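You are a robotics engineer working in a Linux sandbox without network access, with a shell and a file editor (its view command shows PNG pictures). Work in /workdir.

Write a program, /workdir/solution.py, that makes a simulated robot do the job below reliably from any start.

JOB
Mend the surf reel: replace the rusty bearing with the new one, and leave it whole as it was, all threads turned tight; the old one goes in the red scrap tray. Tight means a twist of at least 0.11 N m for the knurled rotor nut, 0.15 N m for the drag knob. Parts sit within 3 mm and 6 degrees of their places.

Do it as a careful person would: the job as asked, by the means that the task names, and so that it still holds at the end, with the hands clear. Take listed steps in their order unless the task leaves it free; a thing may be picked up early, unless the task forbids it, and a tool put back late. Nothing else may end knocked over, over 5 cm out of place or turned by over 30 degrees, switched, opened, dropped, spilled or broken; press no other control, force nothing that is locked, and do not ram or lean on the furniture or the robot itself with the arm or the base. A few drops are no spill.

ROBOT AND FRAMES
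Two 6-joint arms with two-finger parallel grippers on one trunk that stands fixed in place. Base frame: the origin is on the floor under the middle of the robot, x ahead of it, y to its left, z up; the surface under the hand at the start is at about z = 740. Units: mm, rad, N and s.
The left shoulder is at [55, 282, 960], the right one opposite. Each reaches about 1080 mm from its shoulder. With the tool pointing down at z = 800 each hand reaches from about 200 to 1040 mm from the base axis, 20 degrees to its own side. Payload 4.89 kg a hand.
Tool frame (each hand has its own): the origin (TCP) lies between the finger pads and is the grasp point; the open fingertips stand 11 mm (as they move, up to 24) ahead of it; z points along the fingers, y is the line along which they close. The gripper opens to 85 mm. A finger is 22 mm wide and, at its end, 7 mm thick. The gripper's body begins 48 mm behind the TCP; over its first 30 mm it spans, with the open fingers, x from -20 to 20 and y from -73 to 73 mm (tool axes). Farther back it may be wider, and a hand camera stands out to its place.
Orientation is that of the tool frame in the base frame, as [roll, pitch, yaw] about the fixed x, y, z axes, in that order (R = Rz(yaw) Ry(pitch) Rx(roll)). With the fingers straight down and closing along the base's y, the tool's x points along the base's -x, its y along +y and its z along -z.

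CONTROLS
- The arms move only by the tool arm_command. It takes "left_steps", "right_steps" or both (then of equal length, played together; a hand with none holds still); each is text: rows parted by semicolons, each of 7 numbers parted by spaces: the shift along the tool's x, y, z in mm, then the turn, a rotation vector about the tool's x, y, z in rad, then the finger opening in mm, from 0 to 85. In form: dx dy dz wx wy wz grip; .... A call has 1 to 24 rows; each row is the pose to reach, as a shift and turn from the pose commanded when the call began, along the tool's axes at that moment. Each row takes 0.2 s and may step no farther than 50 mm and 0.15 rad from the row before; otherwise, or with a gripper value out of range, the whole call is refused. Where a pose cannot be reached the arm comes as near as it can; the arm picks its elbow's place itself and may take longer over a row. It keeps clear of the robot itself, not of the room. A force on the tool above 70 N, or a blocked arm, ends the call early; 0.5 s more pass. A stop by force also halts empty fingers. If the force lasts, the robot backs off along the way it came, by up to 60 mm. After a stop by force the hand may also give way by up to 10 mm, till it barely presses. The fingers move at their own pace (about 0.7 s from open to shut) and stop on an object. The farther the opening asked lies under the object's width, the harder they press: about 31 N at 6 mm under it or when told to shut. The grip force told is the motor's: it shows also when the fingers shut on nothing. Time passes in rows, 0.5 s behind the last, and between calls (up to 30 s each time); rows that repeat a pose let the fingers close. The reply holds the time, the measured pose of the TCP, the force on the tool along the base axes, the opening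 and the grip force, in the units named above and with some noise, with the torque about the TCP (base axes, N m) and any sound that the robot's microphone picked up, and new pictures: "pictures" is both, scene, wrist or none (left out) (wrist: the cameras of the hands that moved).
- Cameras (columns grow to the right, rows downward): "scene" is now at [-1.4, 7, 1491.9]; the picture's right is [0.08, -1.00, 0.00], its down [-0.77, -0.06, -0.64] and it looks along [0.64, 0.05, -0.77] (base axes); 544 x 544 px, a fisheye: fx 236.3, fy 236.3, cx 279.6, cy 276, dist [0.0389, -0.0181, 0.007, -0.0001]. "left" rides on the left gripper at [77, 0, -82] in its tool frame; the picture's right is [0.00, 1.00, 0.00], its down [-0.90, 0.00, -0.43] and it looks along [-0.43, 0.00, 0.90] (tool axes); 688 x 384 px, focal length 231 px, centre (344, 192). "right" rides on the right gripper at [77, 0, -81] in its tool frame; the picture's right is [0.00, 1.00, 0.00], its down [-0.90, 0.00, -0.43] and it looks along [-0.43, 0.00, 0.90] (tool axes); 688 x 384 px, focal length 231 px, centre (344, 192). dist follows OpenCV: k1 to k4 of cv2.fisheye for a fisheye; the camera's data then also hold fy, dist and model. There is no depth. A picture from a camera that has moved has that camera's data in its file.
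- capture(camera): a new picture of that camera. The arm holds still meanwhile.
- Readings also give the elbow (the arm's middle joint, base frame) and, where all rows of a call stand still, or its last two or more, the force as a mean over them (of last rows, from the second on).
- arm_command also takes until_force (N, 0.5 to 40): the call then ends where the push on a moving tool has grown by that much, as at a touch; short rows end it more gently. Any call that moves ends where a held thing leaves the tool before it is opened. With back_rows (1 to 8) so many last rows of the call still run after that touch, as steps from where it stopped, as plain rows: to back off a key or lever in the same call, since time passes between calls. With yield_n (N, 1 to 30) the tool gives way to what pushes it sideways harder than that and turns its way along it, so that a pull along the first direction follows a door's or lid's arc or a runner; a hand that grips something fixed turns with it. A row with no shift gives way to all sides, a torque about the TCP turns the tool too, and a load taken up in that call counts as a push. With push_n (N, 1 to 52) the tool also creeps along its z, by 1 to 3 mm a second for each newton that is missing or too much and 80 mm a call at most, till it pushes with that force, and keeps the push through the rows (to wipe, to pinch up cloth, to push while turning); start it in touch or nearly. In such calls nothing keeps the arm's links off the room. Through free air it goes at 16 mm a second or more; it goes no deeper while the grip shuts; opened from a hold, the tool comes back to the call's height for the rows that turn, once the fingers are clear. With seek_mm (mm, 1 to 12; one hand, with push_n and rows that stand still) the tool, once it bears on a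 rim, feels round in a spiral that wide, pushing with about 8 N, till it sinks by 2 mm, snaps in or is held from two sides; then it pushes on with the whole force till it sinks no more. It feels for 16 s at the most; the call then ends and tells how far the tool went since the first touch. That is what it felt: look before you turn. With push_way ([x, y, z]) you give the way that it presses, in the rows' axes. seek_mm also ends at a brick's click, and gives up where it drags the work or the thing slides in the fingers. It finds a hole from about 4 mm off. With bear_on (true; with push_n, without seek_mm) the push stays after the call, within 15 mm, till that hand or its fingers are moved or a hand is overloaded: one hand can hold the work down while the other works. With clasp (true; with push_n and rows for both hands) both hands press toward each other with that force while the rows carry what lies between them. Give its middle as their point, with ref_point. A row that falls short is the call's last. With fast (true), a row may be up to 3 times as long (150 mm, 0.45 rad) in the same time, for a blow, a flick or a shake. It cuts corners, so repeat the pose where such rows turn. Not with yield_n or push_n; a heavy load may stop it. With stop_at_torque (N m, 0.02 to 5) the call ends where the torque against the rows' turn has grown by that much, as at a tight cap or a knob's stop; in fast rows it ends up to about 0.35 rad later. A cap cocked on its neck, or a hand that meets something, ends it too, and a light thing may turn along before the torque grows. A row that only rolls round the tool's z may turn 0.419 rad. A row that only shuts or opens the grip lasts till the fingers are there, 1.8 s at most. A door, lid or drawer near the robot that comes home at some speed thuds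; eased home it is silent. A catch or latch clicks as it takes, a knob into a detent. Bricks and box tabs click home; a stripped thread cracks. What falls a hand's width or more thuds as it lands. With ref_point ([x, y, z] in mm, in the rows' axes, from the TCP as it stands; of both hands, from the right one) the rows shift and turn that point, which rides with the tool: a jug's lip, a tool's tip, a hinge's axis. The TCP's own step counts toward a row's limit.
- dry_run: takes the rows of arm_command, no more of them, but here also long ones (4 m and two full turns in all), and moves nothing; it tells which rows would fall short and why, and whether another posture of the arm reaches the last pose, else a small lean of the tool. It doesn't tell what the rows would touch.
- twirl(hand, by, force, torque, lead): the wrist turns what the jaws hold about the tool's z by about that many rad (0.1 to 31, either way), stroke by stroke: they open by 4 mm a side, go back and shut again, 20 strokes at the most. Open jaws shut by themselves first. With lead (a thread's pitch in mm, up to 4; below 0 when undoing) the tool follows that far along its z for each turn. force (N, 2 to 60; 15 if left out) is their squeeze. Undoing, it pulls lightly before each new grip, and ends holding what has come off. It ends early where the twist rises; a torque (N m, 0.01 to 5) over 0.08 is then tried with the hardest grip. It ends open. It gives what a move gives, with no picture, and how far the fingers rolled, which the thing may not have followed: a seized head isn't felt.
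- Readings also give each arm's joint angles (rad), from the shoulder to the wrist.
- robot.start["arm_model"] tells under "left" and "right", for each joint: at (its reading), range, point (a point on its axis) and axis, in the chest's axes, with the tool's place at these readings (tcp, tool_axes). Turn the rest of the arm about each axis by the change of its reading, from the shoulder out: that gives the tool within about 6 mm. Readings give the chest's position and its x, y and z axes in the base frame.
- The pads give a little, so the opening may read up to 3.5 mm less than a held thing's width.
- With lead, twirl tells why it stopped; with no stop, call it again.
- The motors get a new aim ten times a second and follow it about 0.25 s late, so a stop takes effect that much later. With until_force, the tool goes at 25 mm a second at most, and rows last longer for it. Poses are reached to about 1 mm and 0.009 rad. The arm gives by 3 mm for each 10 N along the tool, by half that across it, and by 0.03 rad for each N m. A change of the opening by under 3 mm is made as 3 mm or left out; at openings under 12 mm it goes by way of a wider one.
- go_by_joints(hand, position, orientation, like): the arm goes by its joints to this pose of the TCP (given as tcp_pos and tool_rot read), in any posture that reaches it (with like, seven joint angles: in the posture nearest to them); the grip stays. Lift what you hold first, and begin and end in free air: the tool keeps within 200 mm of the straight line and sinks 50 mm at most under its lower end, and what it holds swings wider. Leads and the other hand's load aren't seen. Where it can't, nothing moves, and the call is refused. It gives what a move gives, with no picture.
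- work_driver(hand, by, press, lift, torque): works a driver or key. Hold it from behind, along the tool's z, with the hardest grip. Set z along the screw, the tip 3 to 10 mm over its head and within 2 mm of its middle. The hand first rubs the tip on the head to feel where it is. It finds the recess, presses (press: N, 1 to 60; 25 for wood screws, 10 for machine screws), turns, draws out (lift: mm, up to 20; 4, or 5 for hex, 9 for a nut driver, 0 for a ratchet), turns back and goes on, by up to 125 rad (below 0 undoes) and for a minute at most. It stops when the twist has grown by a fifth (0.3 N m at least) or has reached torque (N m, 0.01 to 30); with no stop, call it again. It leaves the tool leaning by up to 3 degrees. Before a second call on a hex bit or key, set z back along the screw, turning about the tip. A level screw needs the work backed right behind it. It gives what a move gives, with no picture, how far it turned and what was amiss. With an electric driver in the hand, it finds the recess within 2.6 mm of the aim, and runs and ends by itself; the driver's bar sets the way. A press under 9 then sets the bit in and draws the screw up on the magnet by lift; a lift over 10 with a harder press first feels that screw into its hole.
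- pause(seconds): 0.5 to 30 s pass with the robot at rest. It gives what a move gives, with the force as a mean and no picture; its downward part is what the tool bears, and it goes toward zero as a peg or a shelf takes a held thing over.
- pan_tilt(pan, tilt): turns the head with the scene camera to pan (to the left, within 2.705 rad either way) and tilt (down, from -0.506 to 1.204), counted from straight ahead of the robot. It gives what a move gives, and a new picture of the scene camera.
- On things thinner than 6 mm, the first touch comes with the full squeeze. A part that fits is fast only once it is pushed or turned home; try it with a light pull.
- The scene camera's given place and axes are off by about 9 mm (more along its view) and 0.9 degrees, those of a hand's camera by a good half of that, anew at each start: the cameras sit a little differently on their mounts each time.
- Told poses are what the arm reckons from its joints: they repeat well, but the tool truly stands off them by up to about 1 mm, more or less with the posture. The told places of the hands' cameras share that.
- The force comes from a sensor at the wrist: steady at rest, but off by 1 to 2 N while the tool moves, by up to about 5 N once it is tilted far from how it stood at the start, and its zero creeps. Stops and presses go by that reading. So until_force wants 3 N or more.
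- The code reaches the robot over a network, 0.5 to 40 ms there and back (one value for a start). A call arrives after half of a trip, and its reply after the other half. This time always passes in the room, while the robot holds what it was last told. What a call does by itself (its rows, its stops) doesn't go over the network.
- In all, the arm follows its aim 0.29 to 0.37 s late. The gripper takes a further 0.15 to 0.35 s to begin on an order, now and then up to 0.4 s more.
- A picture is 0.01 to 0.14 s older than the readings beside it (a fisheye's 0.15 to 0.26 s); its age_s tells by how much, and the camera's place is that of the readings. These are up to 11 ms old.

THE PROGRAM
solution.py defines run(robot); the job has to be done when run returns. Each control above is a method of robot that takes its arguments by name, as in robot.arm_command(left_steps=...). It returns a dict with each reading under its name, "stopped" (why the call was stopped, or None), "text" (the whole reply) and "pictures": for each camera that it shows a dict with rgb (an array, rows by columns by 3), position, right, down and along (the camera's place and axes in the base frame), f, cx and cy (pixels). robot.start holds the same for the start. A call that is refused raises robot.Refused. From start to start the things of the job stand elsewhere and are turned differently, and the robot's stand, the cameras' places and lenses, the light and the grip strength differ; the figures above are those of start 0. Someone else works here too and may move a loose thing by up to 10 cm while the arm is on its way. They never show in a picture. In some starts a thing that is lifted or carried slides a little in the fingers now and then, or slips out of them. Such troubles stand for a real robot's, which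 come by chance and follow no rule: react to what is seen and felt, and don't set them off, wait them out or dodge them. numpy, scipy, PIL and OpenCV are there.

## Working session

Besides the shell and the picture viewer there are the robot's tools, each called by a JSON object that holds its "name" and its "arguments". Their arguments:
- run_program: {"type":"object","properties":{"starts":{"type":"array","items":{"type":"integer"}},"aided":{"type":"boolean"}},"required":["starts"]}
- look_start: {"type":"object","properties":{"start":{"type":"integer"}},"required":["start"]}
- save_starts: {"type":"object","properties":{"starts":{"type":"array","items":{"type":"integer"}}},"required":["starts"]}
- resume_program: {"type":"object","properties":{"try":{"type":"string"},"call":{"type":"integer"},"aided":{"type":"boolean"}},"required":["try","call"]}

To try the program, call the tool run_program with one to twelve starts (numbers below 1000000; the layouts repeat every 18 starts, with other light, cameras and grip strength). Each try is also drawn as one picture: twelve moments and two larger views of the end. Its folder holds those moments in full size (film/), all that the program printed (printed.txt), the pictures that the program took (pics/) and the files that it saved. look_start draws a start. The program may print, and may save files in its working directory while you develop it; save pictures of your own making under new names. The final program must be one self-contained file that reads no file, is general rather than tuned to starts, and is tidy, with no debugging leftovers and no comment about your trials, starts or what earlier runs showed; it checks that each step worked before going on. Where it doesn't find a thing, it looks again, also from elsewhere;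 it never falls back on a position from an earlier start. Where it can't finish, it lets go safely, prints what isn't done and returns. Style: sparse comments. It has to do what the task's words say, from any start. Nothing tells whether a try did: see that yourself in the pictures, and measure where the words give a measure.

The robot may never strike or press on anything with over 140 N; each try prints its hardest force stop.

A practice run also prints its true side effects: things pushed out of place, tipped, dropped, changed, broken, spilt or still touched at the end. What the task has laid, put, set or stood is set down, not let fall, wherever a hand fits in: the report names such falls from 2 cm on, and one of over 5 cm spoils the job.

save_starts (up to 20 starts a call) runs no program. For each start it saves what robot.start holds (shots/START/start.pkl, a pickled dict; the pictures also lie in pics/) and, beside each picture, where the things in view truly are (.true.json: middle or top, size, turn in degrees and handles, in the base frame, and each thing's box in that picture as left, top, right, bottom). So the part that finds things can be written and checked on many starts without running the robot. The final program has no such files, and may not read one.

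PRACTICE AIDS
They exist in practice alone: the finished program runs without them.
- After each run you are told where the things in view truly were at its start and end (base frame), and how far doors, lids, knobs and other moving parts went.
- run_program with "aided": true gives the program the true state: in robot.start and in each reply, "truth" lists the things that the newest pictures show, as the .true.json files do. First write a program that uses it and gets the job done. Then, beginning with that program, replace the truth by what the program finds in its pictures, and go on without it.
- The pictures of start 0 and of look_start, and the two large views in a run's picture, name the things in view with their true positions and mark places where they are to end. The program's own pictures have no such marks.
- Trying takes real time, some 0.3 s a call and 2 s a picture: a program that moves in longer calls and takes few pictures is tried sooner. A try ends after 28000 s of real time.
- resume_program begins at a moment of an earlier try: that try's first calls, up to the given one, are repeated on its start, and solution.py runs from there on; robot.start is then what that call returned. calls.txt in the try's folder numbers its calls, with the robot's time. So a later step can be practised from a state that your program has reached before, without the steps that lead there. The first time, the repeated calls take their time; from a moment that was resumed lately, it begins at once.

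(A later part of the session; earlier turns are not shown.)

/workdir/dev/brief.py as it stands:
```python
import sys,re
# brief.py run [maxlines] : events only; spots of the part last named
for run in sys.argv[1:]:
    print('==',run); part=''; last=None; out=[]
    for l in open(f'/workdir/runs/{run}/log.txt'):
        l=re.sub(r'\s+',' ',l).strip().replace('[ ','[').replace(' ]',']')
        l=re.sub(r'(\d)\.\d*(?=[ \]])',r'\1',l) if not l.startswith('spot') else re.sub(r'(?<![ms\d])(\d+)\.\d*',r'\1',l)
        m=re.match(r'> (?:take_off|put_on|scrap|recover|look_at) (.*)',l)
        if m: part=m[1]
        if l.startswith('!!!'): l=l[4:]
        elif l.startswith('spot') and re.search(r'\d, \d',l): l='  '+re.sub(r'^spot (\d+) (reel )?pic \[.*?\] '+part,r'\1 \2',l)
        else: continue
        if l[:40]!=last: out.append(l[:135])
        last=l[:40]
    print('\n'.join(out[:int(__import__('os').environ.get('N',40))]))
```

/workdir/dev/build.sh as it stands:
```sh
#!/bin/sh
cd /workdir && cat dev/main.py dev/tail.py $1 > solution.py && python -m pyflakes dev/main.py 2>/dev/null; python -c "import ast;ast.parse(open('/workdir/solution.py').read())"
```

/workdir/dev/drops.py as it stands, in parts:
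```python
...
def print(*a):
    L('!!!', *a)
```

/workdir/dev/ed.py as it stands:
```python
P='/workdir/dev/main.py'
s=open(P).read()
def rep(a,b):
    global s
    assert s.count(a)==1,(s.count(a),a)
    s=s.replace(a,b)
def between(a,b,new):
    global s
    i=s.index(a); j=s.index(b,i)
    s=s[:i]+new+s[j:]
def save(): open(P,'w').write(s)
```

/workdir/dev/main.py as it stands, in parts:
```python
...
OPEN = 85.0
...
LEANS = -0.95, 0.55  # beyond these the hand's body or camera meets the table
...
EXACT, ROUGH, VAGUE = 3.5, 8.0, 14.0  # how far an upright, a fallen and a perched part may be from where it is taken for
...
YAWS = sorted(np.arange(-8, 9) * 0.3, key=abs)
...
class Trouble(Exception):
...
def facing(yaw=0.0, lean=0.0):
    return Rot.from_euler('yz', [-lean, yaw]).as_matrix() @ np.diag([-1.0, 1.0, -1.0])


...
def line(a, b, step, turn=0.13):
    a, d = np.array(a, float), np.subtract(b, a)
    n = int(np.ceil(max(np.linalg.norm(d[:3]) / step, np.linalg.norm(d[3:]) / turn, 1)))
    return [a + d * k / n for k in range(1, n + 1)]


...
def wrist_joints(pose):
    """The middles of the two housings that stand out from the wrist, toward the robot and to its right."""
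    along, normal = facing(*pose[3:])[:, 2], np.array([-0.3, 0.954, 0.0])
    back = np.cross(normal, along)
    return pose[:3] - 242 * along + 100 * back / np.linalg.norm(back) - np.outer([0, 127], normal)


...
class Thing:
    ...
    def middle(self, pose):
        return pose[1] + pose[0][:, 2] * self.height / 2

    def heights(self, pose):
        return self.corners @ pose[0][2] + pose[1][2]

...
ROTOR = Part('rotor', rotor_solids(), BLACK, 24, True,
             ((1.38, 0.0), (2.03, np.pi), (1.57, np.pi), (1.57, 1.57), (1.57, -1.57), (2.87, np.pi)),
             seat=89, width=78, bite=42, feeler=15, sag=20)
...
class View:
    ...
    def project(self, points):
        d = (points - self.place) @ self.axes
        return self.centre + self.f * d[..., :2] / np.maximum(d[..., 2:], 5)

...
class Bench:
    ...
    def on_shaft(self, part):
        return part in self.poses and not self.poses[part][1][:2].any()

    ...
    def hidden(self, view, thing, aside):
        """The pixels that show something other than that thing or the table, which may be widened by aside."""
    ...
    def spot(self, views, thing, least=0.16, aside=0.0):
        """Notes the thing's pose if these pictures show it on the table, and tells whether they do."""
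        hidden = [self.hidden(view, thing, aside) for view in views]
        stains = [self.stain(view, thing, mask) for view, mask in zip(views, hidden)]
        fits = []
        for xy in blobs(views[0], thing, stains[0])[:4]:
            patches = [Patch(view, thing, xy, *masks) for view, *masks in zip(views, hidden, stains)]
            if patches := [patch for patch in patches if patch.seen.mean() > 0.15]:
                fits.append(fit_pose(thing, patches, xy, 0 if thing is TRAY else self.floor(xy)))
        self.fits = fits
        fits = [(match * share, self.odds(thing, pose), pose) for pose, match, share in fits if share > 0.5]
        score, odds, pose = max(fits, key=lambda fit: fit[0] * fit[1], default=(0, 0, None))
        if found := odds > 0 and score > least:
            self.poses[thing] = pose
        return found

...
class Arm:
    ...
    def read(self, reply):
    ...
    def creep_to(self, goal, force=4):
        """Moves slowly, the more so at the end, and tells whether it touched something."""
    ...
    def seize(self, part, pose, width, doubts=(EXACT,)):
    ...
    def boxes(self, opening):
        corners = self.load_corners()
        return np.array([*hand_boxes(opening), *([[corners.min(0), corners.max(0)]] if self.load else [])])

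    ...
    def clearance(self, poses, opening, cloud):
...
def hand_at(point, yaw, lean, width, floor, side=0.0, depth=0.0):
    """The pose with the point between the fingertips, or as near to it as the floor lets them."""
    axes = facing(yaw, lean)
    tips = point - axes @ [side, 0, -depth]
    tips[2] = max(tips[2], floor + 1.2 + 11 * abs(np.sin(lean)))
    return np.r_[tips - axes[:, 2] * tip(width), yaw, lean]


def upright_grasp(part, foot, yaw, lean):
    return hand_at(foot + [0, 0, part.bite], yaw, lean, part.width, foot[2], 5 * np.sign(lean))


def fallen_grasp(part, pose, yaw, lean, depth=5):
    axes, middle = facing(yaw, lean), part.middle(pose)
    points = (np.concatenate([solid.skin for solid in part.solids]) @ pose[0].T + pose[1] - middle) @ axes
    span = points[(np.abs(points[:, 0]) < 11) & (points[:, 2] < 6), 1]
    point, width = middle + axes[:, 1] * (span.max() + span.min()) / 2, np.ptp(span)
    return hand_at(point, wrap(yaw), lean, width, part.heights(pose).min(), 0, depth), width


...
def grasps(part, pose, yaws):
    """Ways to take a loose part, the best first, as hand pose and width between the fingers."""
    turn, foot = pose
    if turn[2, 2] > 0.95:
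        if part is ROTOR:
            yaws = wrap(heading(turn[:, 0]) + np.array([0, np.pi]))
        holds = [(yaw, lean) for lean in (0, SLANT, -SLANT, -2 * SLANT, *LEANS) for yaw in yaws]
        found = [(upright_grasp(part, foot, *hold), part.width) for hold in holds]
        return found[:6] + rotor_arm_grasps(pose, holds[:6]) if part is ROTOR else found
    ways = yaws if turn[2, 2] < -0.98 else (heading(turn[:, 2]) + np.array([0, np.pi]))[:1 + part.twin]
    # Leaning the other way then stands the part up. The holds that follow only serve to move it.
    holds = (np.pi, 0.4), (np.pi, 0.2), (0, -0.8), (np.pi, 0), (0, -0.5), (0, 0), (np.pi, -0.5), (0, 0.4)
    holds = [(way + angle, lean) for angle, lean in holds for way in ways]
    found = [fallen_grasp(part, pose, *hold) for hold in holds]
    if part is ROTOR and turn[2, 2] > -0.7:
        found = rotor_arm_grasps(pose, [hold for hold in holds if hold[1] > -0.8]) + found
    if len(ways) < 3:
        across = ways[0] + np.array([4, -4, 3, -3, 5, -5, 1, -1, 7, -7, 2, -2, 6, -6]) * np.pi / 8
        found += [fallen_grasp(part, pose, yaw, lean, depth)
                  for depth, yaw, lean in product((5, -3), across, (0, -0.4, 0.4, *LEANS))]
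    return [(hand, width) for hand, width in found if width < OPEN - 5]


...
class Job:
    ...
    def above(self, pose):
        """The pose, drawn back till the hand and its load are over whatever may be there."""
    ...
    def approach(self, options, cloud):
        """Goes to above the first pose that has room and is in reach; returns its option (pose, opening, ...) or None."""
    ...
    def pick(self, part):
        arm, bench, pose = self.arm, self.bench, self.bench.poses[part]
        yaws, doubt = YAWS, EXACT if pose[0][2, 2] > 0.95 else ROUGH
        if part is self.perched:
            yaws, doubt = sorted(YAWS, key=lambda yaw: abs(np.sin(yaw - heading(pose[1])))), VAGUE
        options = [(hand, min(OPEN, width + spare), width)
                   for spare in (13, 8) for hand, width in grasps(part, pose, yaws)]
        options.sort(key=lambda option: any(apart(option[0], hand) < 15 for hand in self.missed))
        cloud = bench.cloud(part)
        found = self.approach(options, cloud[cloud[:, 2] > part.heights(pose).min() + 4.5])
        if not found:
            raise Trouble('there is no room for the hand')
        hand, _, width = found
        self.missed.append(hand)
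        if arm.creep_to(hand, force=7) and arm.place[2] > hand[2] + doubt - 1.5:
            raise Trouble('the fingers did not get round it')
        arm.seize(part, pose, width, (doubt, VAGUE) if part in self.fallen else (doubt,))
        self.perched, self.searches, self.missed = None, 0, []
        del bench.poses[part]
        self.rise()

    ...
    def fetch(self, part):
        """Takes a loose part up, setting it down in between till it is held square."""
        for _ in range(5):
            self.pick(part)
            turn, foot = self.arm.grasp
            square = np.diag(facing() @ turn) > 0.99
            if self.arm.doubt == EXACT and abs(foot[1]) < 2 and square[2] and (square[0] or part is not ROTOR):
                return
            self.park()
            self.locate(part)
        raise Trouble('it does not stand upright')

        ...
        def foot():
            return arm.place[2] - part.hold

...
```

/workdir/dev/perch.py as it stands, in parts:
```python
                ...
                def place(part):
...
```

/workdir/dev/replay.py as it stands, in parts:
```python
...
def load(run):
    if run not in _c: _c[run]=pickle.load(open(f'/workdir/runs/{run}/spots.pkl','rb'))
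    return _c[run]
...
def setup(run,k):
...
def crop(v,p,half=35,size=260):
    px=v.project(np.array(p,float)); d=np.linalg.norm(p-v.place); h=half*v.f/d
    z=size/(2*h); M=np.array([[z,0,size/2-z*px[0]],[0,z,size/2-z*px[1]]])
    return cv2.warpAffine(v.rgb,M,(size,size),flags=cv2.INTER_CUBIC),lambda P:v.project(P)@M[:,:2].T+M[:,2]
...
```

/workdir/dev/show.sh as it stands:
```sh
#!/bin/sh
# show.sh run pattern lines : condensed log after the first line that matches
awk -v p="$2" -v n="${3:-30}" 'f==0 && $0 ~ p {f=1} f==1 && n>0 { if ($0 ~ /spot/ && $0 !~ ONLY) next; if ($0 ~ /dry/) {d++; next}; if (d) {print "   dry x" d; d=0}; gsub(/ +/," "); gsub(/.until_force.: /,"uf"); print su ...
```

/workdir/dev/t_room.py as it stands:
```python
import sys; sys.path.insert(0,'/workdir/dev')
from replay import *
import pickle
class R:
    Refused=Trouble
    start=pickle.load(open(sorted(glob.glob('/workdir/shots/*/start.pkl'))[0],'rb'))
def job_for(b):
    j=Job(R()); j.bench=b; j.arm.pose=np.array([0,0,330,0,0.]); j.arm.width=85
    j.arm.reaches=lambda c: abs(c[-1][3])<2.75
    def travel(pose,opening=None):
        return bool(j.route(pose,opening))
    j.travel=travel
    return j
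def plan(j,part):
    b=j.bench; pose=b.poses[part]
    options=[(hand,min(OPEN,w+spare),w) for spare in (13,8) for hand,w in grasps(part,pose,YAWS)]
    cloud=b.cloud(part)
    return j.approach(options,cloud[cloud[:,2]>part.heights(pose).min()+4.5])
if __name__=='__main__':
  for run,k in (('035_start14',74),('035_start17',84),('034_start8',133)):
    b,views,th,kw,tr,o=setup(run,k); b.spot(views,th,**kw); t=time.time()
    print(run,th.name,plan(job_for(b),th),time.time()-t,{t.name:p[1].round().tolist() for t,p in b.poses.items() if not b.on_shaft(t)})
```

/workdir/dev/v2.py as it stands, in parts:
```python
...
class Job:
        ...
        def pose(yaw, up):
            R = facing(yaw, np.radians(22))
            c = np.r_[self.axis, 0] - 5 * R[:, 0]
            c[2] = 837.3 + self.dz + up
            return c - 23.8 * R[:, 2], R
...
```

```bash
cd /workdir && for s in 3 4 5 7 15 16 17; do N=200 python dev/brief.py 039_start$s > /tmp/b.txt; head -1 /tmp/b.txt; n=$(grep -n '^DROP' /tmp/b.txt | tail -1 | cut -d: -f1); tail -n +$n /tmp/b.txt | head -11; done
```

```text
== 039_start3
DROP 1 call 255 at [3 164] foot 182 -> TRUE [-3 159] yaw -162 tilt 90 foot [0 36]
new bearing: it slipped out of the fingers
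  35  False ([58 -130] yaw 0 tilt 0 m0.08 s0.49) ([13 -200] yaw 0 tilt 0 m0.05 s0.36) TRUE [-3 159] yaw -162 tilt 90 foot [0 36]
  86  False TRUE [-3 159] yaw -162 tilt 90 foot [0 36]
  147  False ([-6 -19] yaw 0 tilt 0 m0.42 s0.54) ([197 -128] yaw -123 tilt 90 m0.25 s0.32) TRUE [-3 159] yaw -162 tilt 90 foot [0 36]
  158  False ([59 -129] yaw 0 tilt 0 m0.06 s0.46) ([56 -265] yaw 0 tilt 0 m0.10 s0.29) TRUE [-3 159] yaw -162 tilt 90 foot [0 36]
new bearing: the new bearing is nowhere in sight
  188  False ([53 -131] yaw 0 tilt 0 m0.08 s0.43) TRUE [-3 159] yaw -162 tilt 90 foot [0 36]
  259  False ([55 -266] yaw 0 tilt 0 m0.05 s0.34) TRUE [-3 159] yaw -162 tilt 90 foot [0 36]
  290  False ([106 47] yaw 101 tilt 90 m0.08 s0.53) ([166 -221] yaw 66 tilt 90 m0.08 s0.46) TRUE [-3 159] yaw -162 tilt 90 foot [0 36]
new bearing: the new bearing is nowhere in sight
== 039_start4
DROP 2 call 230 at [0 -0] foot 182 -> TRUE [136 -69] yaw -78 tilt 90 foot [-5 30]
rotor nut: it slipped out of the fingers
rotor nut: the rotor nut is nowhere in sight
  130 reel  None TRUE [136 -69] yaw -78 tilt 90 foot [-5 30]
rotor nut: the rotor nut is nowhere in sight
  369 reel  None TRUE [136 -69] yaw -78 tilt 90 foot [-5 30]
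rotor nut: the rotor nut is nowhere in sight
  608 reel  None TRUE [136 -69] yaw -78 tilt 90 foot [-5 30]
rotor nut: the rotor nut is nowhere in sight
== 039_start5
DROP 6 call 551 at [2 -68] foot 182 -> TRUE [34 -53] yaw 95 tilt 15 foot [-1 22]
rotor nut: it slipped out of the fingers
  60  True ([33 -51] yaw 104 tilt 90 m0.44 s0.82) TRUE [34 -53] yaw 95 tilt 15 foot [-1 22]
rotor nut: the fingers did not close on it
  68  True ([29 -37] yaw 0 tilt 0 m0.52 s0.80) TRUE [30 -40] yaw 150 tilt 0 foot [0 15]
  69  True ([29 -38] yaw 0 tilt 0 m0.53 s0.80) TRUE [30 -40] yaw 150 tilt 0 foot [0 15]
rotor nut: there is no room for the hand
  77  True ([29 -38] yaw 0 tilt 0 m0.54 s0.80) TRUE [30 -40] yaw 150 tilt 0 foot [0 15]
rotor nut: there is no room for the hand
  85  True ([29 -38] yaw 0 tilt 0 m0.55 s0.80) TRUE [30 -40] yaw 150 tilt 0 foot [0 15]
rotor nut: there is no room for the hand
== 039_start7
DROP 2 call 166 at [-0 -0] foot 182 -> TRUE [138 -16] yaw -81 tilt 90 foot [-4 21]
spacer: it slipped out of the fingers
  38  True ([140 -16] yaw 12 tilt 90 m0.64 s0.99) TRUE [138 -16] yaw -81 tilt 90 foot [-4 21]
spacer: the fingers did not close on it
  44  True ([141 -17] yaw -166 tilt 90 m0.66 s0.97) TRUE [140 -17] yaw -81 tilt 90 foot [-4 21]
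spacer: there is no room for the hand
  50  True ([141 -17] yaw -174 tilt 90 m0.65 s0.95) TRUE [140 -17] yaw -81 tilt 90 foot [-4 21]
spacer: the fingers did not close on it
  56  True ([142 -18] yaw -170 tilt 90 m0.69 s0.91) TRUE [140 -18] yaw -79 tilt 90 foot [-4 21]
spacer: the fingers did not close on it
  62  True ([143 -18] yaw 10 tilt 90 m0.65 s0.90) TRUE [141 -18] yaw -79 tilt 90 foot [-4 21]
== 039_start15
DROP 5 call 632 at [46 134] foot 194 -> TRUE [-22 351] yaw 9 tilt 19 foot [-8 92]
rotor: it slipped out of the fingers
  61  False ([-57 307] yaw 140 tilt 174 m0.10 s0.71) TRUE [-22 351] yaw 9 tilt 19 foot [-8 92]
  71  False ([-55 316] yaw 19 tilt 173 m0.05 s0.71) TRUE [-22 351] yaw 9 tilt 19 foot [-8 92]
  108  False ([-55 314] yaw 7 tilt 175 m0.05 s0.72) TRUE [-22 351] yaw 9 tilt 19 foot [-8 92]
rotor: the hand did not get through
  150  False ([-34 338] yaw -76 tilt 119 m0.14 s0.83) TRUE [-22 351] yaw 9 tilt 19 foot [-8 92]
  169  True ([-21 338] yaw 106 tilt 0 m0.25 s0.84) TRUE [-22 351] yaw 9 tilt 19 foot [-8 92]
rotor: the fingers did not get round it
  178  False TRUE [-25 352] yaw 9 tilt 27 foot [-9 99]
  197  False ([-51 315] yaw 131 tilt 164 m0.11 s0.76) TRUE [-25 352] yaw 9 tilt 27 foot [-9 99]
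== 039_start16
DROP 5 call 357 at [91 -136] foot 209 -> TRUE [165 -82] yaw -18 tilt 163 foot [-1 12]
spacer: it slipped out of the fingers
spacer: the spacer is nowhere in sight
  130 reel  None TRUE [165 -82] yaw -18 tilt 163 foot [-1 12]
spacer: the spacer is nowhere in sight
  309 reel  None TRUE [165 -82] yaw -18 tilt 163 foot [-1 12]
spacer: the spacer is nowhere in sight
  488 reel  None TRUE [165 -82] yaw -18 tilt 163 foot [-1 12]
spacer: the spacer is nowhere in sight
== 039_start17
DROP 8 call 581 at [41 92] foot 182 -> TRUE [29 42] yaw 77 tilt 0 foot [0 6]
click ratchet: it slipped out of the fingers
  124  True ([28 41] yaw 0 tilt 0 m0.57 s0.92) TRUE [29 42] yaw 77 tilt 0 foot [0 6]
click ratchet: there is no room for the hand
  131  True ([28 41] yaw 0 tilt 0 m0.57 s0.93) TRUE [29 42] yaw 77 tilt 0 foot [0 6]
click ratchet: there is no room for the hand
  138  True ([28 41] yaw 0 tilt 0 m0.57 s0.93) TRUE [29 42] yaw 77 tilt 0 foot [0 6]
click ratchet: there is no room for the hand
  145  True ([28 41] yaw 0 tilt 0 m0.57 s0.93) TRUE [29 42] yaw 77 tilt 0 foot [0 6]
click ratchet: there is no room for the hand
  152  True ([28 41] yaw 0 tilt 0 m0.58 s0.93) TRUE [29 42] yaw 77 tilt 0 foot [0 6]
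```

```bash
cd /workdir && cat > /tmp/t.py <<'EOF'
import sys; sys.path.insert(0,'/workdir/dev')
from t_room import *
for run,k in (('039_start5',77),('039_start17',131)):
    b,views,th,kw,tr,o=setup(run,k); b.spot(views,th,**kw); j=job_for(b); pose=b.poses[th]
    print(run,pose[1].round(),{t.name:p[1].round().tolist() for t,p in b.poses.items() if not b.on_shaft(t)})
    cloud=b.cloud(th); cloud=cloud[cloud[:,2]>4.5]; res=[]
    for hand,w in grasps(th,pose,YAWS):
        low,high=j.arm.boxes(w+8).transpose(1,0,2)[:,:,None]
        pts=(cloud-hand[:3])@facing(*hand[3:])
        d=np.sqrt((np.maximum(np.maximum(low-pts,pts-high),0)**2).sum(2))
        e=j.above(hand); way=line(e,hand,12)+[e+[0,0,up,0,0] for up in range(0,100,12)]
        res.append(((d.min(0)<1).sum(),np.degrees(hand[3:]).round(),d.min(1).round(0),cloud[d.min(0).argmin()].round(),round(cdist(wrist_joints(hand),cloud).min()-85),round(j.arm.clearance(way,w+8,cloud),1)))
    for r in sorted(res,key=lambda r:r[0])[:5]: print('  ',*r)
ims=[]
def find(run,name,lo,hi):
    spots=load(run)[0]
    return [k for k in range(lo,min(hi,len(spots))) if spots[k][1]==name and spots[k][6]!='reel' and spots[k][6].get('least') is None]
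for run,name,lo,hi,p in (('039_start4','rotor nut',8,70,[136,-69,10]),('039_start16','spacer',45,130,[165,-82,5]),('039_start3','new bearing',20,100,[-3,159,15])):
    ks=find(run,name,lo,hi); row=[]
    for k in ks[:14]:
        b,views,th,kw,tr,o=setup(run,k); v=views[0]
        px=v.project(np.array(p,float))
        if not(0<px[0]<688 and 0<px[1]<384): continue
        h=b.hidden(v,th,0); rgb=v.rgb.copy(); e=cv2.morphologyEx(h.astype('u1'),cv2.MORPH_GRADIENT,np.ones((2,2),'u1'))>0; v.rgb=np.where(e[...,None],np.array([0,255,0],'u1'),rgb)
        img,pr=crop(v,np.array(p,float),60,200); row.append(img)
        if len(row)==5: break
    row+= [np.zeros((200,200,3),'u1')]*(5-len(row)); ims.append(np.hstack(row))
cv2.imwrite('/tmp/m.png',np.vstack(ims)[...,::-1])
EOF
python /tmp/t.py; sh dev/show.sh 039_start7 'spot 38 ' 12 'zzz' | cut -c1-130;  sh dev/show.sh 039_start7 'spot 50 ' 12 'zzz' | cut -c1-130
```

```text
039_start5 [ 30. -38.   0.] {'scrap tray': [48.0, 145.0, 0.0], 'new bearing': [-139.0, 133.0, 0.0], 'drag knob': [47.0, -119.0, 0.0], 'spool': [-15.0, -194.0, 0.0], 'spacer': [105.0, -163.0, 0.0], 'click ratchet': [-30.0, -104.0, 0.0], 'rotor nut': [30.0, -38.0, 0.0]}
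   2 [103.  32.] [ 8. 13. 21.  0. 11. 14. 24.  5. 23. 96.] [ 54. -38.   5.] 97 0.4
   3 [-52. -44.] [ 0.  8.  0. 18. 24. 23. 16.  2. 33. 31.] [ 84. -14.  58.] 109 0.0
   3 [-86. -54.] [ 0. 10. 14.  9. 18. 17. 14.  9. 13. 53.] [ 47. -42.   5.] 27 0.0
   3 [86. 32.] [ 3.  7. 15.  2. 14. 22. 18.  0. 15. 91.] [  -0. -169.   44.] 89 0.0
   4 [-52. -54.] [ 0.  5.  8. 20. 25. 11. 13. 24. 28. 28.] [ 47. -31.   5.] 97 0.0
039_start17 [28. 42.  0.] {'scrap tray': [28.0, 175.0, 0.0], 'new bearing': [-76.0, 141.0, 0.0], 'drag knob': [43.0, -121.0, 0.0], 'spool': [-15.0, -195.0, 0.0], 'spacer': [105.0, -165.0, 0.0], 'click ratchet': [28.0, 42.0, 0.0]}
   3 [ 86. -54.] [14. 19.  1.  0. 11. 26. 13.  8. 16. 67.] [47. 42.  5.] 5 0.0
   4 [-103.   32.] [ 0.  8. 17. 14. 13.  7. 27.  8. 25. 92.] [47. 38.  5.] 11 0.0
   6 [ 69. -44.] [17. 21. 15.  0.  6. 19. 23.  3. 34. 53.] [51. 34.  5.] 18 0.0
   7 [-120.   32.] [ 0.  7.  2. 20. 19. 14. 12. 14. 27. 59.] [47. 34.  5.] 28 0.0
   8 [ 52. -44.] [23. 28. 12.  0.  5.  2. 18.  4. 34.  4.] [47. 31.  5.] 38 0.0
 = True
 TRUE [138.88 -16.04] yaw -81.0 tilt 90 foot [-4. 21.]
 > pick spacer
 #207 t361 n3 g85 [140.58 -16.94 152.02] j-2.17 F [-0.2, 0.2, 0.1] T-0.04 w 85.1 
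 #208 t365 n15 g85 [140.68 -16.64 152.42] j-0.36 F [0.8, 0.2, -0.2] T-0.02 w 85.1 
 #209 t366 n2 g28 [140.68 -16.74 152.42] j-0.36 F [0.76, 0.15, -0.22] T-0.02 w 28.5 
 #210 t368 n3 g28 [141.28 -16.44 109.52] j-0.36 F [-0.3, 0.2, 0.8] T0.00 w 28.5 
 #211 t372 n21 g28 {uf7} [141.18 -16.64 37.02] j-0.36 F [-0.2, -0.2, 0.5] T-0.02 w 28.5 
 #212 t374 n2 g4 [141.58 -16.04 41.82] j-0.36 F [-0.58, -0.63, 8.26] T0.00 w 0.0 
 #213 t376 n2 g0 [141.58 -16.04 41.82] j-0.36 F [-0.09, -1.16, 10.79] T-0.01 w 0.0 
 !!! spacer: the fingers did not close on it
 > recover spacer
 = True
 TRUE [140.88 -17.04] yaw -81.0 tilt 90 foot [-4. 21.]
 > pick spacer
 #252 t493 n2 g85 [137.78 -70.94 140.22] j-1.47 F [1.9, -0.8, -0.9] T0.10 w 84.8 
 #253 t496 n10 g85 [141.38 -17.94 140.32] j-0.26 F [1.1, -1.2, 0.0] T-0.03 w 84.8 
 #254 t498 n2 g33 [141.38 -17.84 140.32] j-0.26 F [1.1, -0.71, 0.11] T-0.01 w 32.6 
 #255 t498 n2 g33 [141.68 -16.64 109.02] j-0.27 F [0.9, -0.4, 0.3] T-0.01 w 32.6 
 #256 t503 n21 g33 {uf7} [141.78 -17.34 37.22] j-0.27 F [0.4, 0.5, 0.8] T-0.01 w 32.6 
 #257 t506 n2 g4 [143.08 -17.94 41.82] j-0.27 F [0.56, -0.47, 7.14] T-0.02 w 0.0 
 #258 t506 n2 g0 [143.08 -17.94 41.82] j-0.27 F [0.44, -0.52, 9.13] T-0.03 w 0.0 
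 !!! spacer: the fingers did not close on it
 > recover spacer
```

View /tmp/m.png

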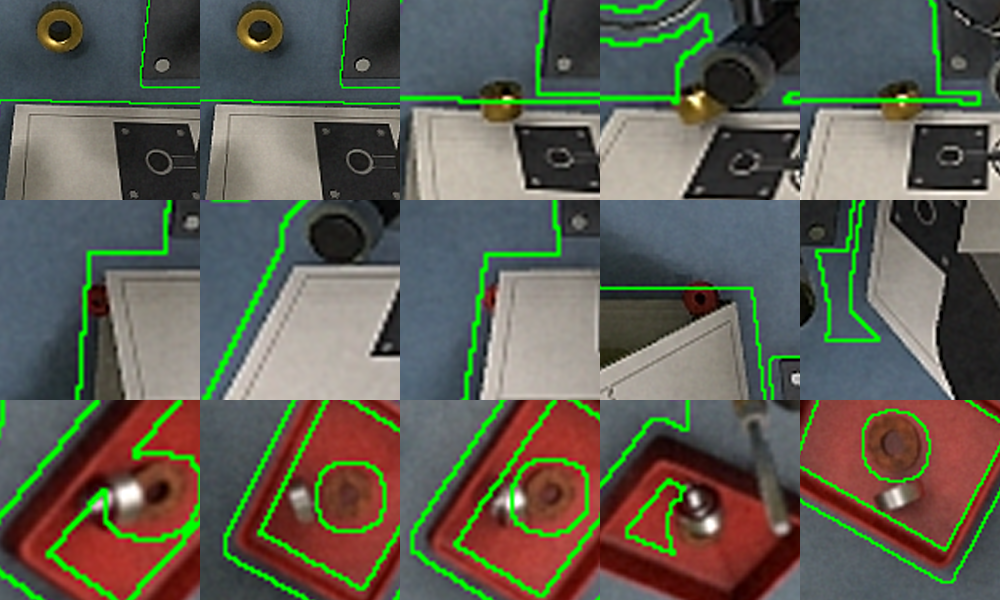

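```bash
cd /workdir && cat > /tmp/e.py <<'EOF'
import sys; sys.path.insert(0,'/workdir/dev')
import ed
ed.rep('''        found += [fallen_grasp(part, pose, yaw, lean, depth)
                  for depth, yaw, lean in product((5, -3), across, (0, -0.4, 0.4, *LEANS))]
''','''        # Only the flat faces can be held short of the middle.
        for depth, yaw in (*product([5], across), *product([-3], across[:6])):
            found += [fallen_grasp(part, pose, yaw, lean, depth) for lean in (0, -0.4, 0.4, *LEANS)]
''')
ed.between('''        cloud = bench.cloud(part)
        found = self.approach(options, cloud[''','''        self.perched, self.searches, self.missed = None, 0, []''','''        cloud, floor = bench.cloud(part), part.heights(pose).min()
        # If need be, a finger may land on the stand's low base plate.
        found = (self.approach(options, cloud[cloud[:, 2] > floor + 4.5])
                 or self.approach(options, cloud[cloud[:, 2] > floor + 7]))
        if not found:
            raise Trouble('there is no room for the hand')
        hand, _, width = found
        self.missed.append(hand)
        doubts = (doubt, VAGUE) if part in self.fallen else (doubt,)
        if arm.creep_to(hand, force=7) and arm.place[2] > hand[2] + min(doubts[-1], ROUGH + doubt / 2) - 1.5:
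            raise Trouble('the fingers did not get round it')
        arm.seize(part, pose, width, doubts)
''')
ed.rep('''min(doubts[-1], ROUGH + doubt / 2) - 1.5''','''doubts[-1] - 1.5''')
ed.rep('''            if self.arm.doubt == EXACT and abs(foot[1]) < 2 and square[2] and (square[0] or part is not ROTOR):
''','''            centred = abs(foot[1]) < 2 and abs(foot[2] - part.hold) < 2.5
            if self.arm.doubt == EXACT and centred and square[2] and (square[0] or part is not ROTOR):
''')
ed.rep('if share > 0.5]','if share > 0.35]')
ed.save()
s=open('/workdir/dev/t_room.py').read()
s=s.replace("return j.approach(options,cloud[cloud[:,2]>part.heights(pose).min()+4.5])","return j.approach(options,cloud[cloud[:,2]>part.heights(pose).min()+4.5]) or j.approach(options,cloud[cloud[:,2]>part.heights(pose).min()+7])")
open('/workdir/dev/t_room.py','w').write(s)
EOF
python /tmp/e.py; cat > /tmp/t.py <<'EOF'
import sys; sys.path.insert(0,'/workdir/dev')
from t_room import *
def find(run,name,lo,hi):
    spots=load(run)[0]
    return [k for k in range(lo,min(hi,len(spots))) if spots[k][1]==name and spots[k][6]!='reel' and spots[k][6].get('least') is None]
for run,ks in (('039_start5',[77]),('039_start17',[131]),('039_start7',[38,44]),('037_start12',[112]),('039_start4',find('039_start4','rotor nut',8,70))):
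    for k in ks:
        b,views,th,kw,tr,o=setup(run,k); t=time.time()
        r=b.spot(views,th,**kw)
        f=r and plan(job_for(b),th)
        print(run,k,len(views),r,[(th.middle(p).round().tolist(),round(np.degrees(np.arccos(p[0][2,2]))),float(round(m,2)),float(round(s,2))) for p,m,s in b.fits if m>.05],f and (f[0].round(1),round(f[2])),round(time.time()-t))
EOF
python /tmp/t.py
# false candidates that the lower share limit would let through
cat runs/03[6-9]*/log.txt | python -c "
import sys,re,numpy as np
n=0;bad=[];good=0
for l in sys.stdin:
    m=re.match(r'\s*spot \d+ pic \[(.*?)\] (.*?) (True|False) (.*) TRUE \[\s*(\S+)\s+(\S+)\s*\]',l)
    if not m: continue
    t=np.array([float(m[5]),float(m[6])])
    for c in re.finditer(r'\(\[\s*(\S+)\s+(\S+?)\s*\] yaw \S+ tilt \S+ m(\S+) s(\S+?)\)',m[4]):
        x,y,mm,s=map(float,c.groups())
        if .35<s<=.5 and mm*s>.16:
            if np.hypot(x-t[0],y-t[1])>35: bad.append((m[2],round(x),round(y),mm,s,len(m[1].split(','))))
            else: good+=1
print(good,len(bad),bad[:25])"
```

```text
039_start5 77 3 True [([30.0, -38.0, 8.0], 0, 0.54, 0.8)] (array([ 35.6, -53.9,  26. ,  -1.2,  -1. ]), 25) 27
039_start17 131 3 True [([28.0, 42.0, 3.0], 0, 0.57, 0.93)] (array([30.1, 49.6, 27.5, -1.8,  0.6]), 25) 40
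039_start7 38 3 True [([141.0, -17.0, 9.0], 90, 0.64, 0.99)] None 58
039_start7 44 3 True [([142.0, -18.0, 9.0], 90, 0.66, 0.97)] None 60
037_start12 112 3 True [([4.0, -33.0, 12.0], 90, 0.68, 0.89)] None 53
039_start4 9 3 True [([90.0, -93.0, 8.0], 0, 0.59, 1.0)] (array([ 90.4, -92.8,  32. ,   0. ,   0. ]), 25) 1
039_start4 10 3 True [([90.0, -92.0, 8.0], 0, 0.59, 1.0)] (array([ 90.2, -92.4,  32. ,   0. ,   0. ]), 25) 1
039_start4 25 1 False [([141.0, -67.0, 8.0], 0, 0.63, 0.34)] False 0
039_start4 33 1 False [] False 0
039_start4 41 1 True [([137.0, -68.0, 12.0], 90, 0.61, 0.35)] (array([129.6, -69.6,  30. ,   0.2,   0.4]), 25) 31
039_start4 49 1 True [([140.0, -66.0, 8.0], 0, 0.63, 0.46)] (array([132.5, -68.6,  31.1,   0.3,   0.6]), 25) 28
039_start4 57 1 False [([142.0, -73.0, 8.0], 0, 0.61, 0.35)] False 0
039_start4 65 1 False [([136.0, -69.0, 12.0], 90, 0.61, 0.29)] False 0
308 75 [('new bearing', -108, -49, 0.41, 0.48, 1), ('new bearing', -13, -231, 0.36, 0.5, 1), ('new bearing', -22, -25, 0.43, 0.46, 1), ('new bearing', -95, -47, 0.46, 0.38, 1), ('new bearing', -95, -47, 0.5, 0.37, 1), ('new bearing', -95, -47, 0.46, 0.38, 1), ('new bearing', 107, -188, 0.62, 0.37, 1), ('new bearing', 107, -188, 0.66, 0.43, 1), ('drag knob', -46, -168, 0.33, 0.49, 1), ('new bearing', -11, -225, 0.49, 0.41, 1), ('new bearing', -10, -224, 0.45, 0.39, 1), ('new bearing', -10, -224, 0.45, 0.39, 1), ('new bearing', -9, -224, 0.5, 0.37, 1), ('new bearing', -9, -224, 0.44, 0.39, 1), ('new bearing', -11, -225, 0.47, 0.38, 1), ('new bearing', -10, -224, 0.45, 0.36, 1), ('new bearing', -12, -225, 0.49, 0.39, 1), ('new bearing', -11, -225, 0.48, 0.42, 1), ('new bearing', -11, -225, 0.49, 0.37, 1), ('new bearing', -9, -225, 0.43, 0.4, 1), ('new bearing', -10, -225, 0.47, 0.39, 1), ('rotor',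 -88, 667, 0.37, 0.46, 3), ('new bearing', 115, 389, 0.46, 0.5, 1), ('drag knob', 123, 392, 0.39, 0.46, 1), ('new bearing', 115, 388, 0.36, 0.49, 1)]
```

```bash
cd /workdir && sed -i 's/if share > 0.35\]/if share > 0.5]/' dev/main.py && grep -l Traceback runs/03[0-9]*/log.txt; ls runs/036_start201; tail -5 runs/036_start201/calls.txt | cut -c1-400; cat runs/036_start201/printed.txt; grep -h -B3 -A3 "above 70\|over 70\|force on the tool" runs/039_start17/log.txt | cut -c1-220 | head -20; awk 'length>120' dev/main.py; diff dev/main_036.py dev/main.py | grep -c '^[<>]'
```

```text
calls.txt
film
film.png
log.txt
pics
printed.txt
solution.py
spots.pkl
491 977.5 s arm_command
492 979.2 s arm_command
493 981.5 s arm_command
494 982.8 s arm_command
495 984.4 s arm_command
The reel is mended.
     #172 t308 n2 g38  [-51.97 -92.   111.92] j0.21 F [0.7, -0.3, 0.5] T0.04 w 38.1  
     #173 t314 n22 g38 {'until_force': 7} [-21.17 -92.    32.82] j0.20 F [0.4, 0.3, 0.6] T0.03 w 38.1  
     #174 t315 n4 g38 {'until_force': 7} [-19.17 -91.9   28.02] j0.20 F [0.3, 0.0, 0.7] T0.03 w 38.1  
     #175 t316 n2 g14  [-18.57 -91.2   31.22] j0.20 F [-1.2, 0.14, 4.11] T0.02 w 14.0 stopped in row 1 (right hand): the force on the tool passed its limit at 70 N (the readings are from after the stop); the commanded po
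     #176 t318 n2 g4  [-18.57 -91.2   31.42] j0.20 F [0.53, 0.06, 0.6] T0.02 w 3.8  
 !!! click ratchet: the fingers did not close on it
 > recover click ratchet
EXACT, ROUGH, VAGUE = 3.5, 8.0, 14.0  # how far an upright, a fallen and a perched part may be from where it is taken for
        """Goes to above the first pose that has room and is in reach; returns its option (pose, opening, ...) or None."""
        while len(views) < count and (found := self.approach([(pose, OPEN) for pose in sorted(poses, key=cost)], cloud)):
118
```

```bash
cd /workdir && n=$(grep -n '#172 ' runs/039_start17/log.txt | cut -d: -f1); head -$n runs/039_start17/log.txt | grep "DROP\|spot.*click" | tail -4 | cut -c1-220; tail -n +$n runs/039_start17/log.txt | grep "spot.*\] click" | head -2 | cut -c1-220
```

```text
     !!! DROP 1 call 124 at [ -30. -105.] foot 119 -> TRUE [-12.97 -91.9 ] yaw -140.0 tilt 0 foot [0. 6.]
   spot 5 pic [11] click ratchet True ([-14.23 -91.83] yaw 0 tilt 0 m0.72 s1.00) TRUE [-12.97 -91.9 ] yaw -140.0 tilt 0 foot [0. 6.]
     spot 8 pic [12, 13, 14] click ratchet True ([-14.67 -92.15] yaw 0 tilt 0 m0.67 s1.00) TRUE [-12.97 -91.9 ] yaw -140.0 tilt 0 foot [0. 6.]
     spot 9 pic [15, 16, 17] click ratchet True ([-14.77 -92.08] yaw 0 tilt 0 m0.66 s1.00) TRUE [-12.97 -91.9 ] yaw -140.0 tilt 0 foot [0. 6.]
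   spot 13 pic [18] click ratchet True ([ -6.3  -89.68] yaw 0 tilt 0 m0.73 s1.00) TRUE [ -4.97 -89.9 ] yaw -135.0 tilt 0 foot [0. 6.]
     spot 16 pic [19, 20, 21] click ratchet True ([ -6.57 -89.82] yaw 0 tilt 0 m0.67 s1.00) TRUE [ -4.97 -89.9 ] yaw -135.0 tilt 0 foot [0. 6.]
```

```bash
cd /workdir && cat > /tmp/e.py <<'EOF'
import sys; sys.path.insert(0,'/workdir/dev')
import ed
ed.rep('''    return hand_at(foot + [0, 0, part.bite], yaw, lean, part.width, foot[2], 5 * np.sign(lean))
''','''    # Leaning fingers reach a flat part with their lower corners only.
    side = np.sign(lean) * (9 if part.height < 7 else 5)
    return hand_at(foot + [0, 0, part.bite], yaw, lean, part.width, foot[2], side)
''')
ed.rep('''# how far an upright, a fallen and a perched part may be from where it is taken for''','''# doubt about the place of an upright, a fallen and a perched part''')
ed.rep('''"""Goes to above the first pose that has room and is in reach; returns its option (pose, opening, ...) or None."""''','''"""Goes to above the first option (pose, opening, ...) that has room and is in reach, and returns it."""''')
ed.rep('''        while len(views) < count and (found := self.approach([(pose, OPEN) for pose in sorted(poses, key=cost)], cloud)):
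            views.append''','''        for _ in range(count):
            found = self.approach([(pose, OPEN) for pose in sorted(poses, key=cost)], cloud)
            if not found:
                break
            views.append''')
ed.rep('''        self.fits = fits
''','')
ed.save()
s=open('/workdir/dev/build.sh').read()
s=s.replace("cat dev/main.py dev/tail.py $1 > solution.py","sed 's/^        fits = \\[(match \\* share/        self.fits = fits\\n&/' dev/main.py | cat - dev/tail.py $1 > solution.py")
open('/workdir/dev/build.sh','w').write(s)
EOF
python /tmp/e.py; sh dev/build.sh; grep -c "self.fits = fits" solution.py; awk 'length>120' dev/main.py; cp dev/main.py solution.py; python -m pyflakes solution.py; grep -n "open(\|pickle\|truth\|print" solution.py; grep -n "#" solution.py | grep -v -- "-----" | cut -c1-150; wc -l solution.py; cp dev/main.py dev/main_040.py
```

```text
1
826:                print(f'{part.name}: {trouble}')
1291:        print('The reel is mended.')
1293:        print(f'Stopped, {trouble}. Not done:',
19:SHAFT, COLLAR, PINION = 170.0, 130.0, 122.0  # heights of their tops
20:RIM_RADIUS, RIM_HEIGHT = 26.3, 161.0  # inner edge of the spool's gold rim
21:THREAD = 6.0  # length of both threads, which rise 1 mm a turn
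25:STROKE = 2.85  # wrist angle at either end of a screwing stroke
26:LEANS = -0.95, 0.55  # beyond these the hand's body or camera meets the table
29:CLEAR = 85.0  # above anything that lies on the table
30:EXACT, ROUGH, VAGUE = 3.5, 8.0, 14.0  # doubt about the place of an upright, a fallen and a perched part
31:KNOB_START = -0.26  # the yaw from which the knob's turns end as it stood
180:    marked: bool = False  # its yaw shows
181:    falls: tuple = ()  # (tilt, spin) of the ways it can lie when not upright
209:    seat: float = 0.0  # height of its foot on the reel
210:    width: float = 0.0  # between the fingers
211:    bite: float = 0.0  # height of the fingertips over its foot in a grip
212:    feeler: float = 12.0  # opening at which the fingertips land on its top
213:    sag: float = 8.0  # how far it can slide in the fingers and still be held
215:    twin: bool = False  # the same either way up
264:# Gearbox, pinion, shaft, crank and stand.
765:    # Leaning fingers reach a flat part with their lower corners only.
795:    # Leaning the other way then stands the part up. The holds that follow only serve to move it.
803:        # Only the flat faces can be held short of the middle.
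817:        self.searches, self.missed = 0, []  # searches of the reel and failed grasps since the last good grip
847:    # Moving
857:            # A load is kept low, over just what could have been pushed under it.
916:    # Finding
1042:    # Handling on the table
1053:        # If need be, a finger may land on the stand's low base plate.
1077:        # What cannot be stood up at once is laid with its top toward the robot, where the hand has room.
1094:            # If it lands as early elsewhere, it merely hangs lower in the fingers.
1118:    # Handling on the shaft
1141:            # The last strokes are short, so that the hand comes away facing as it will set the part down.
1219:    # The steps
1295 solution.py
python3.13: No module named pyflakes
```

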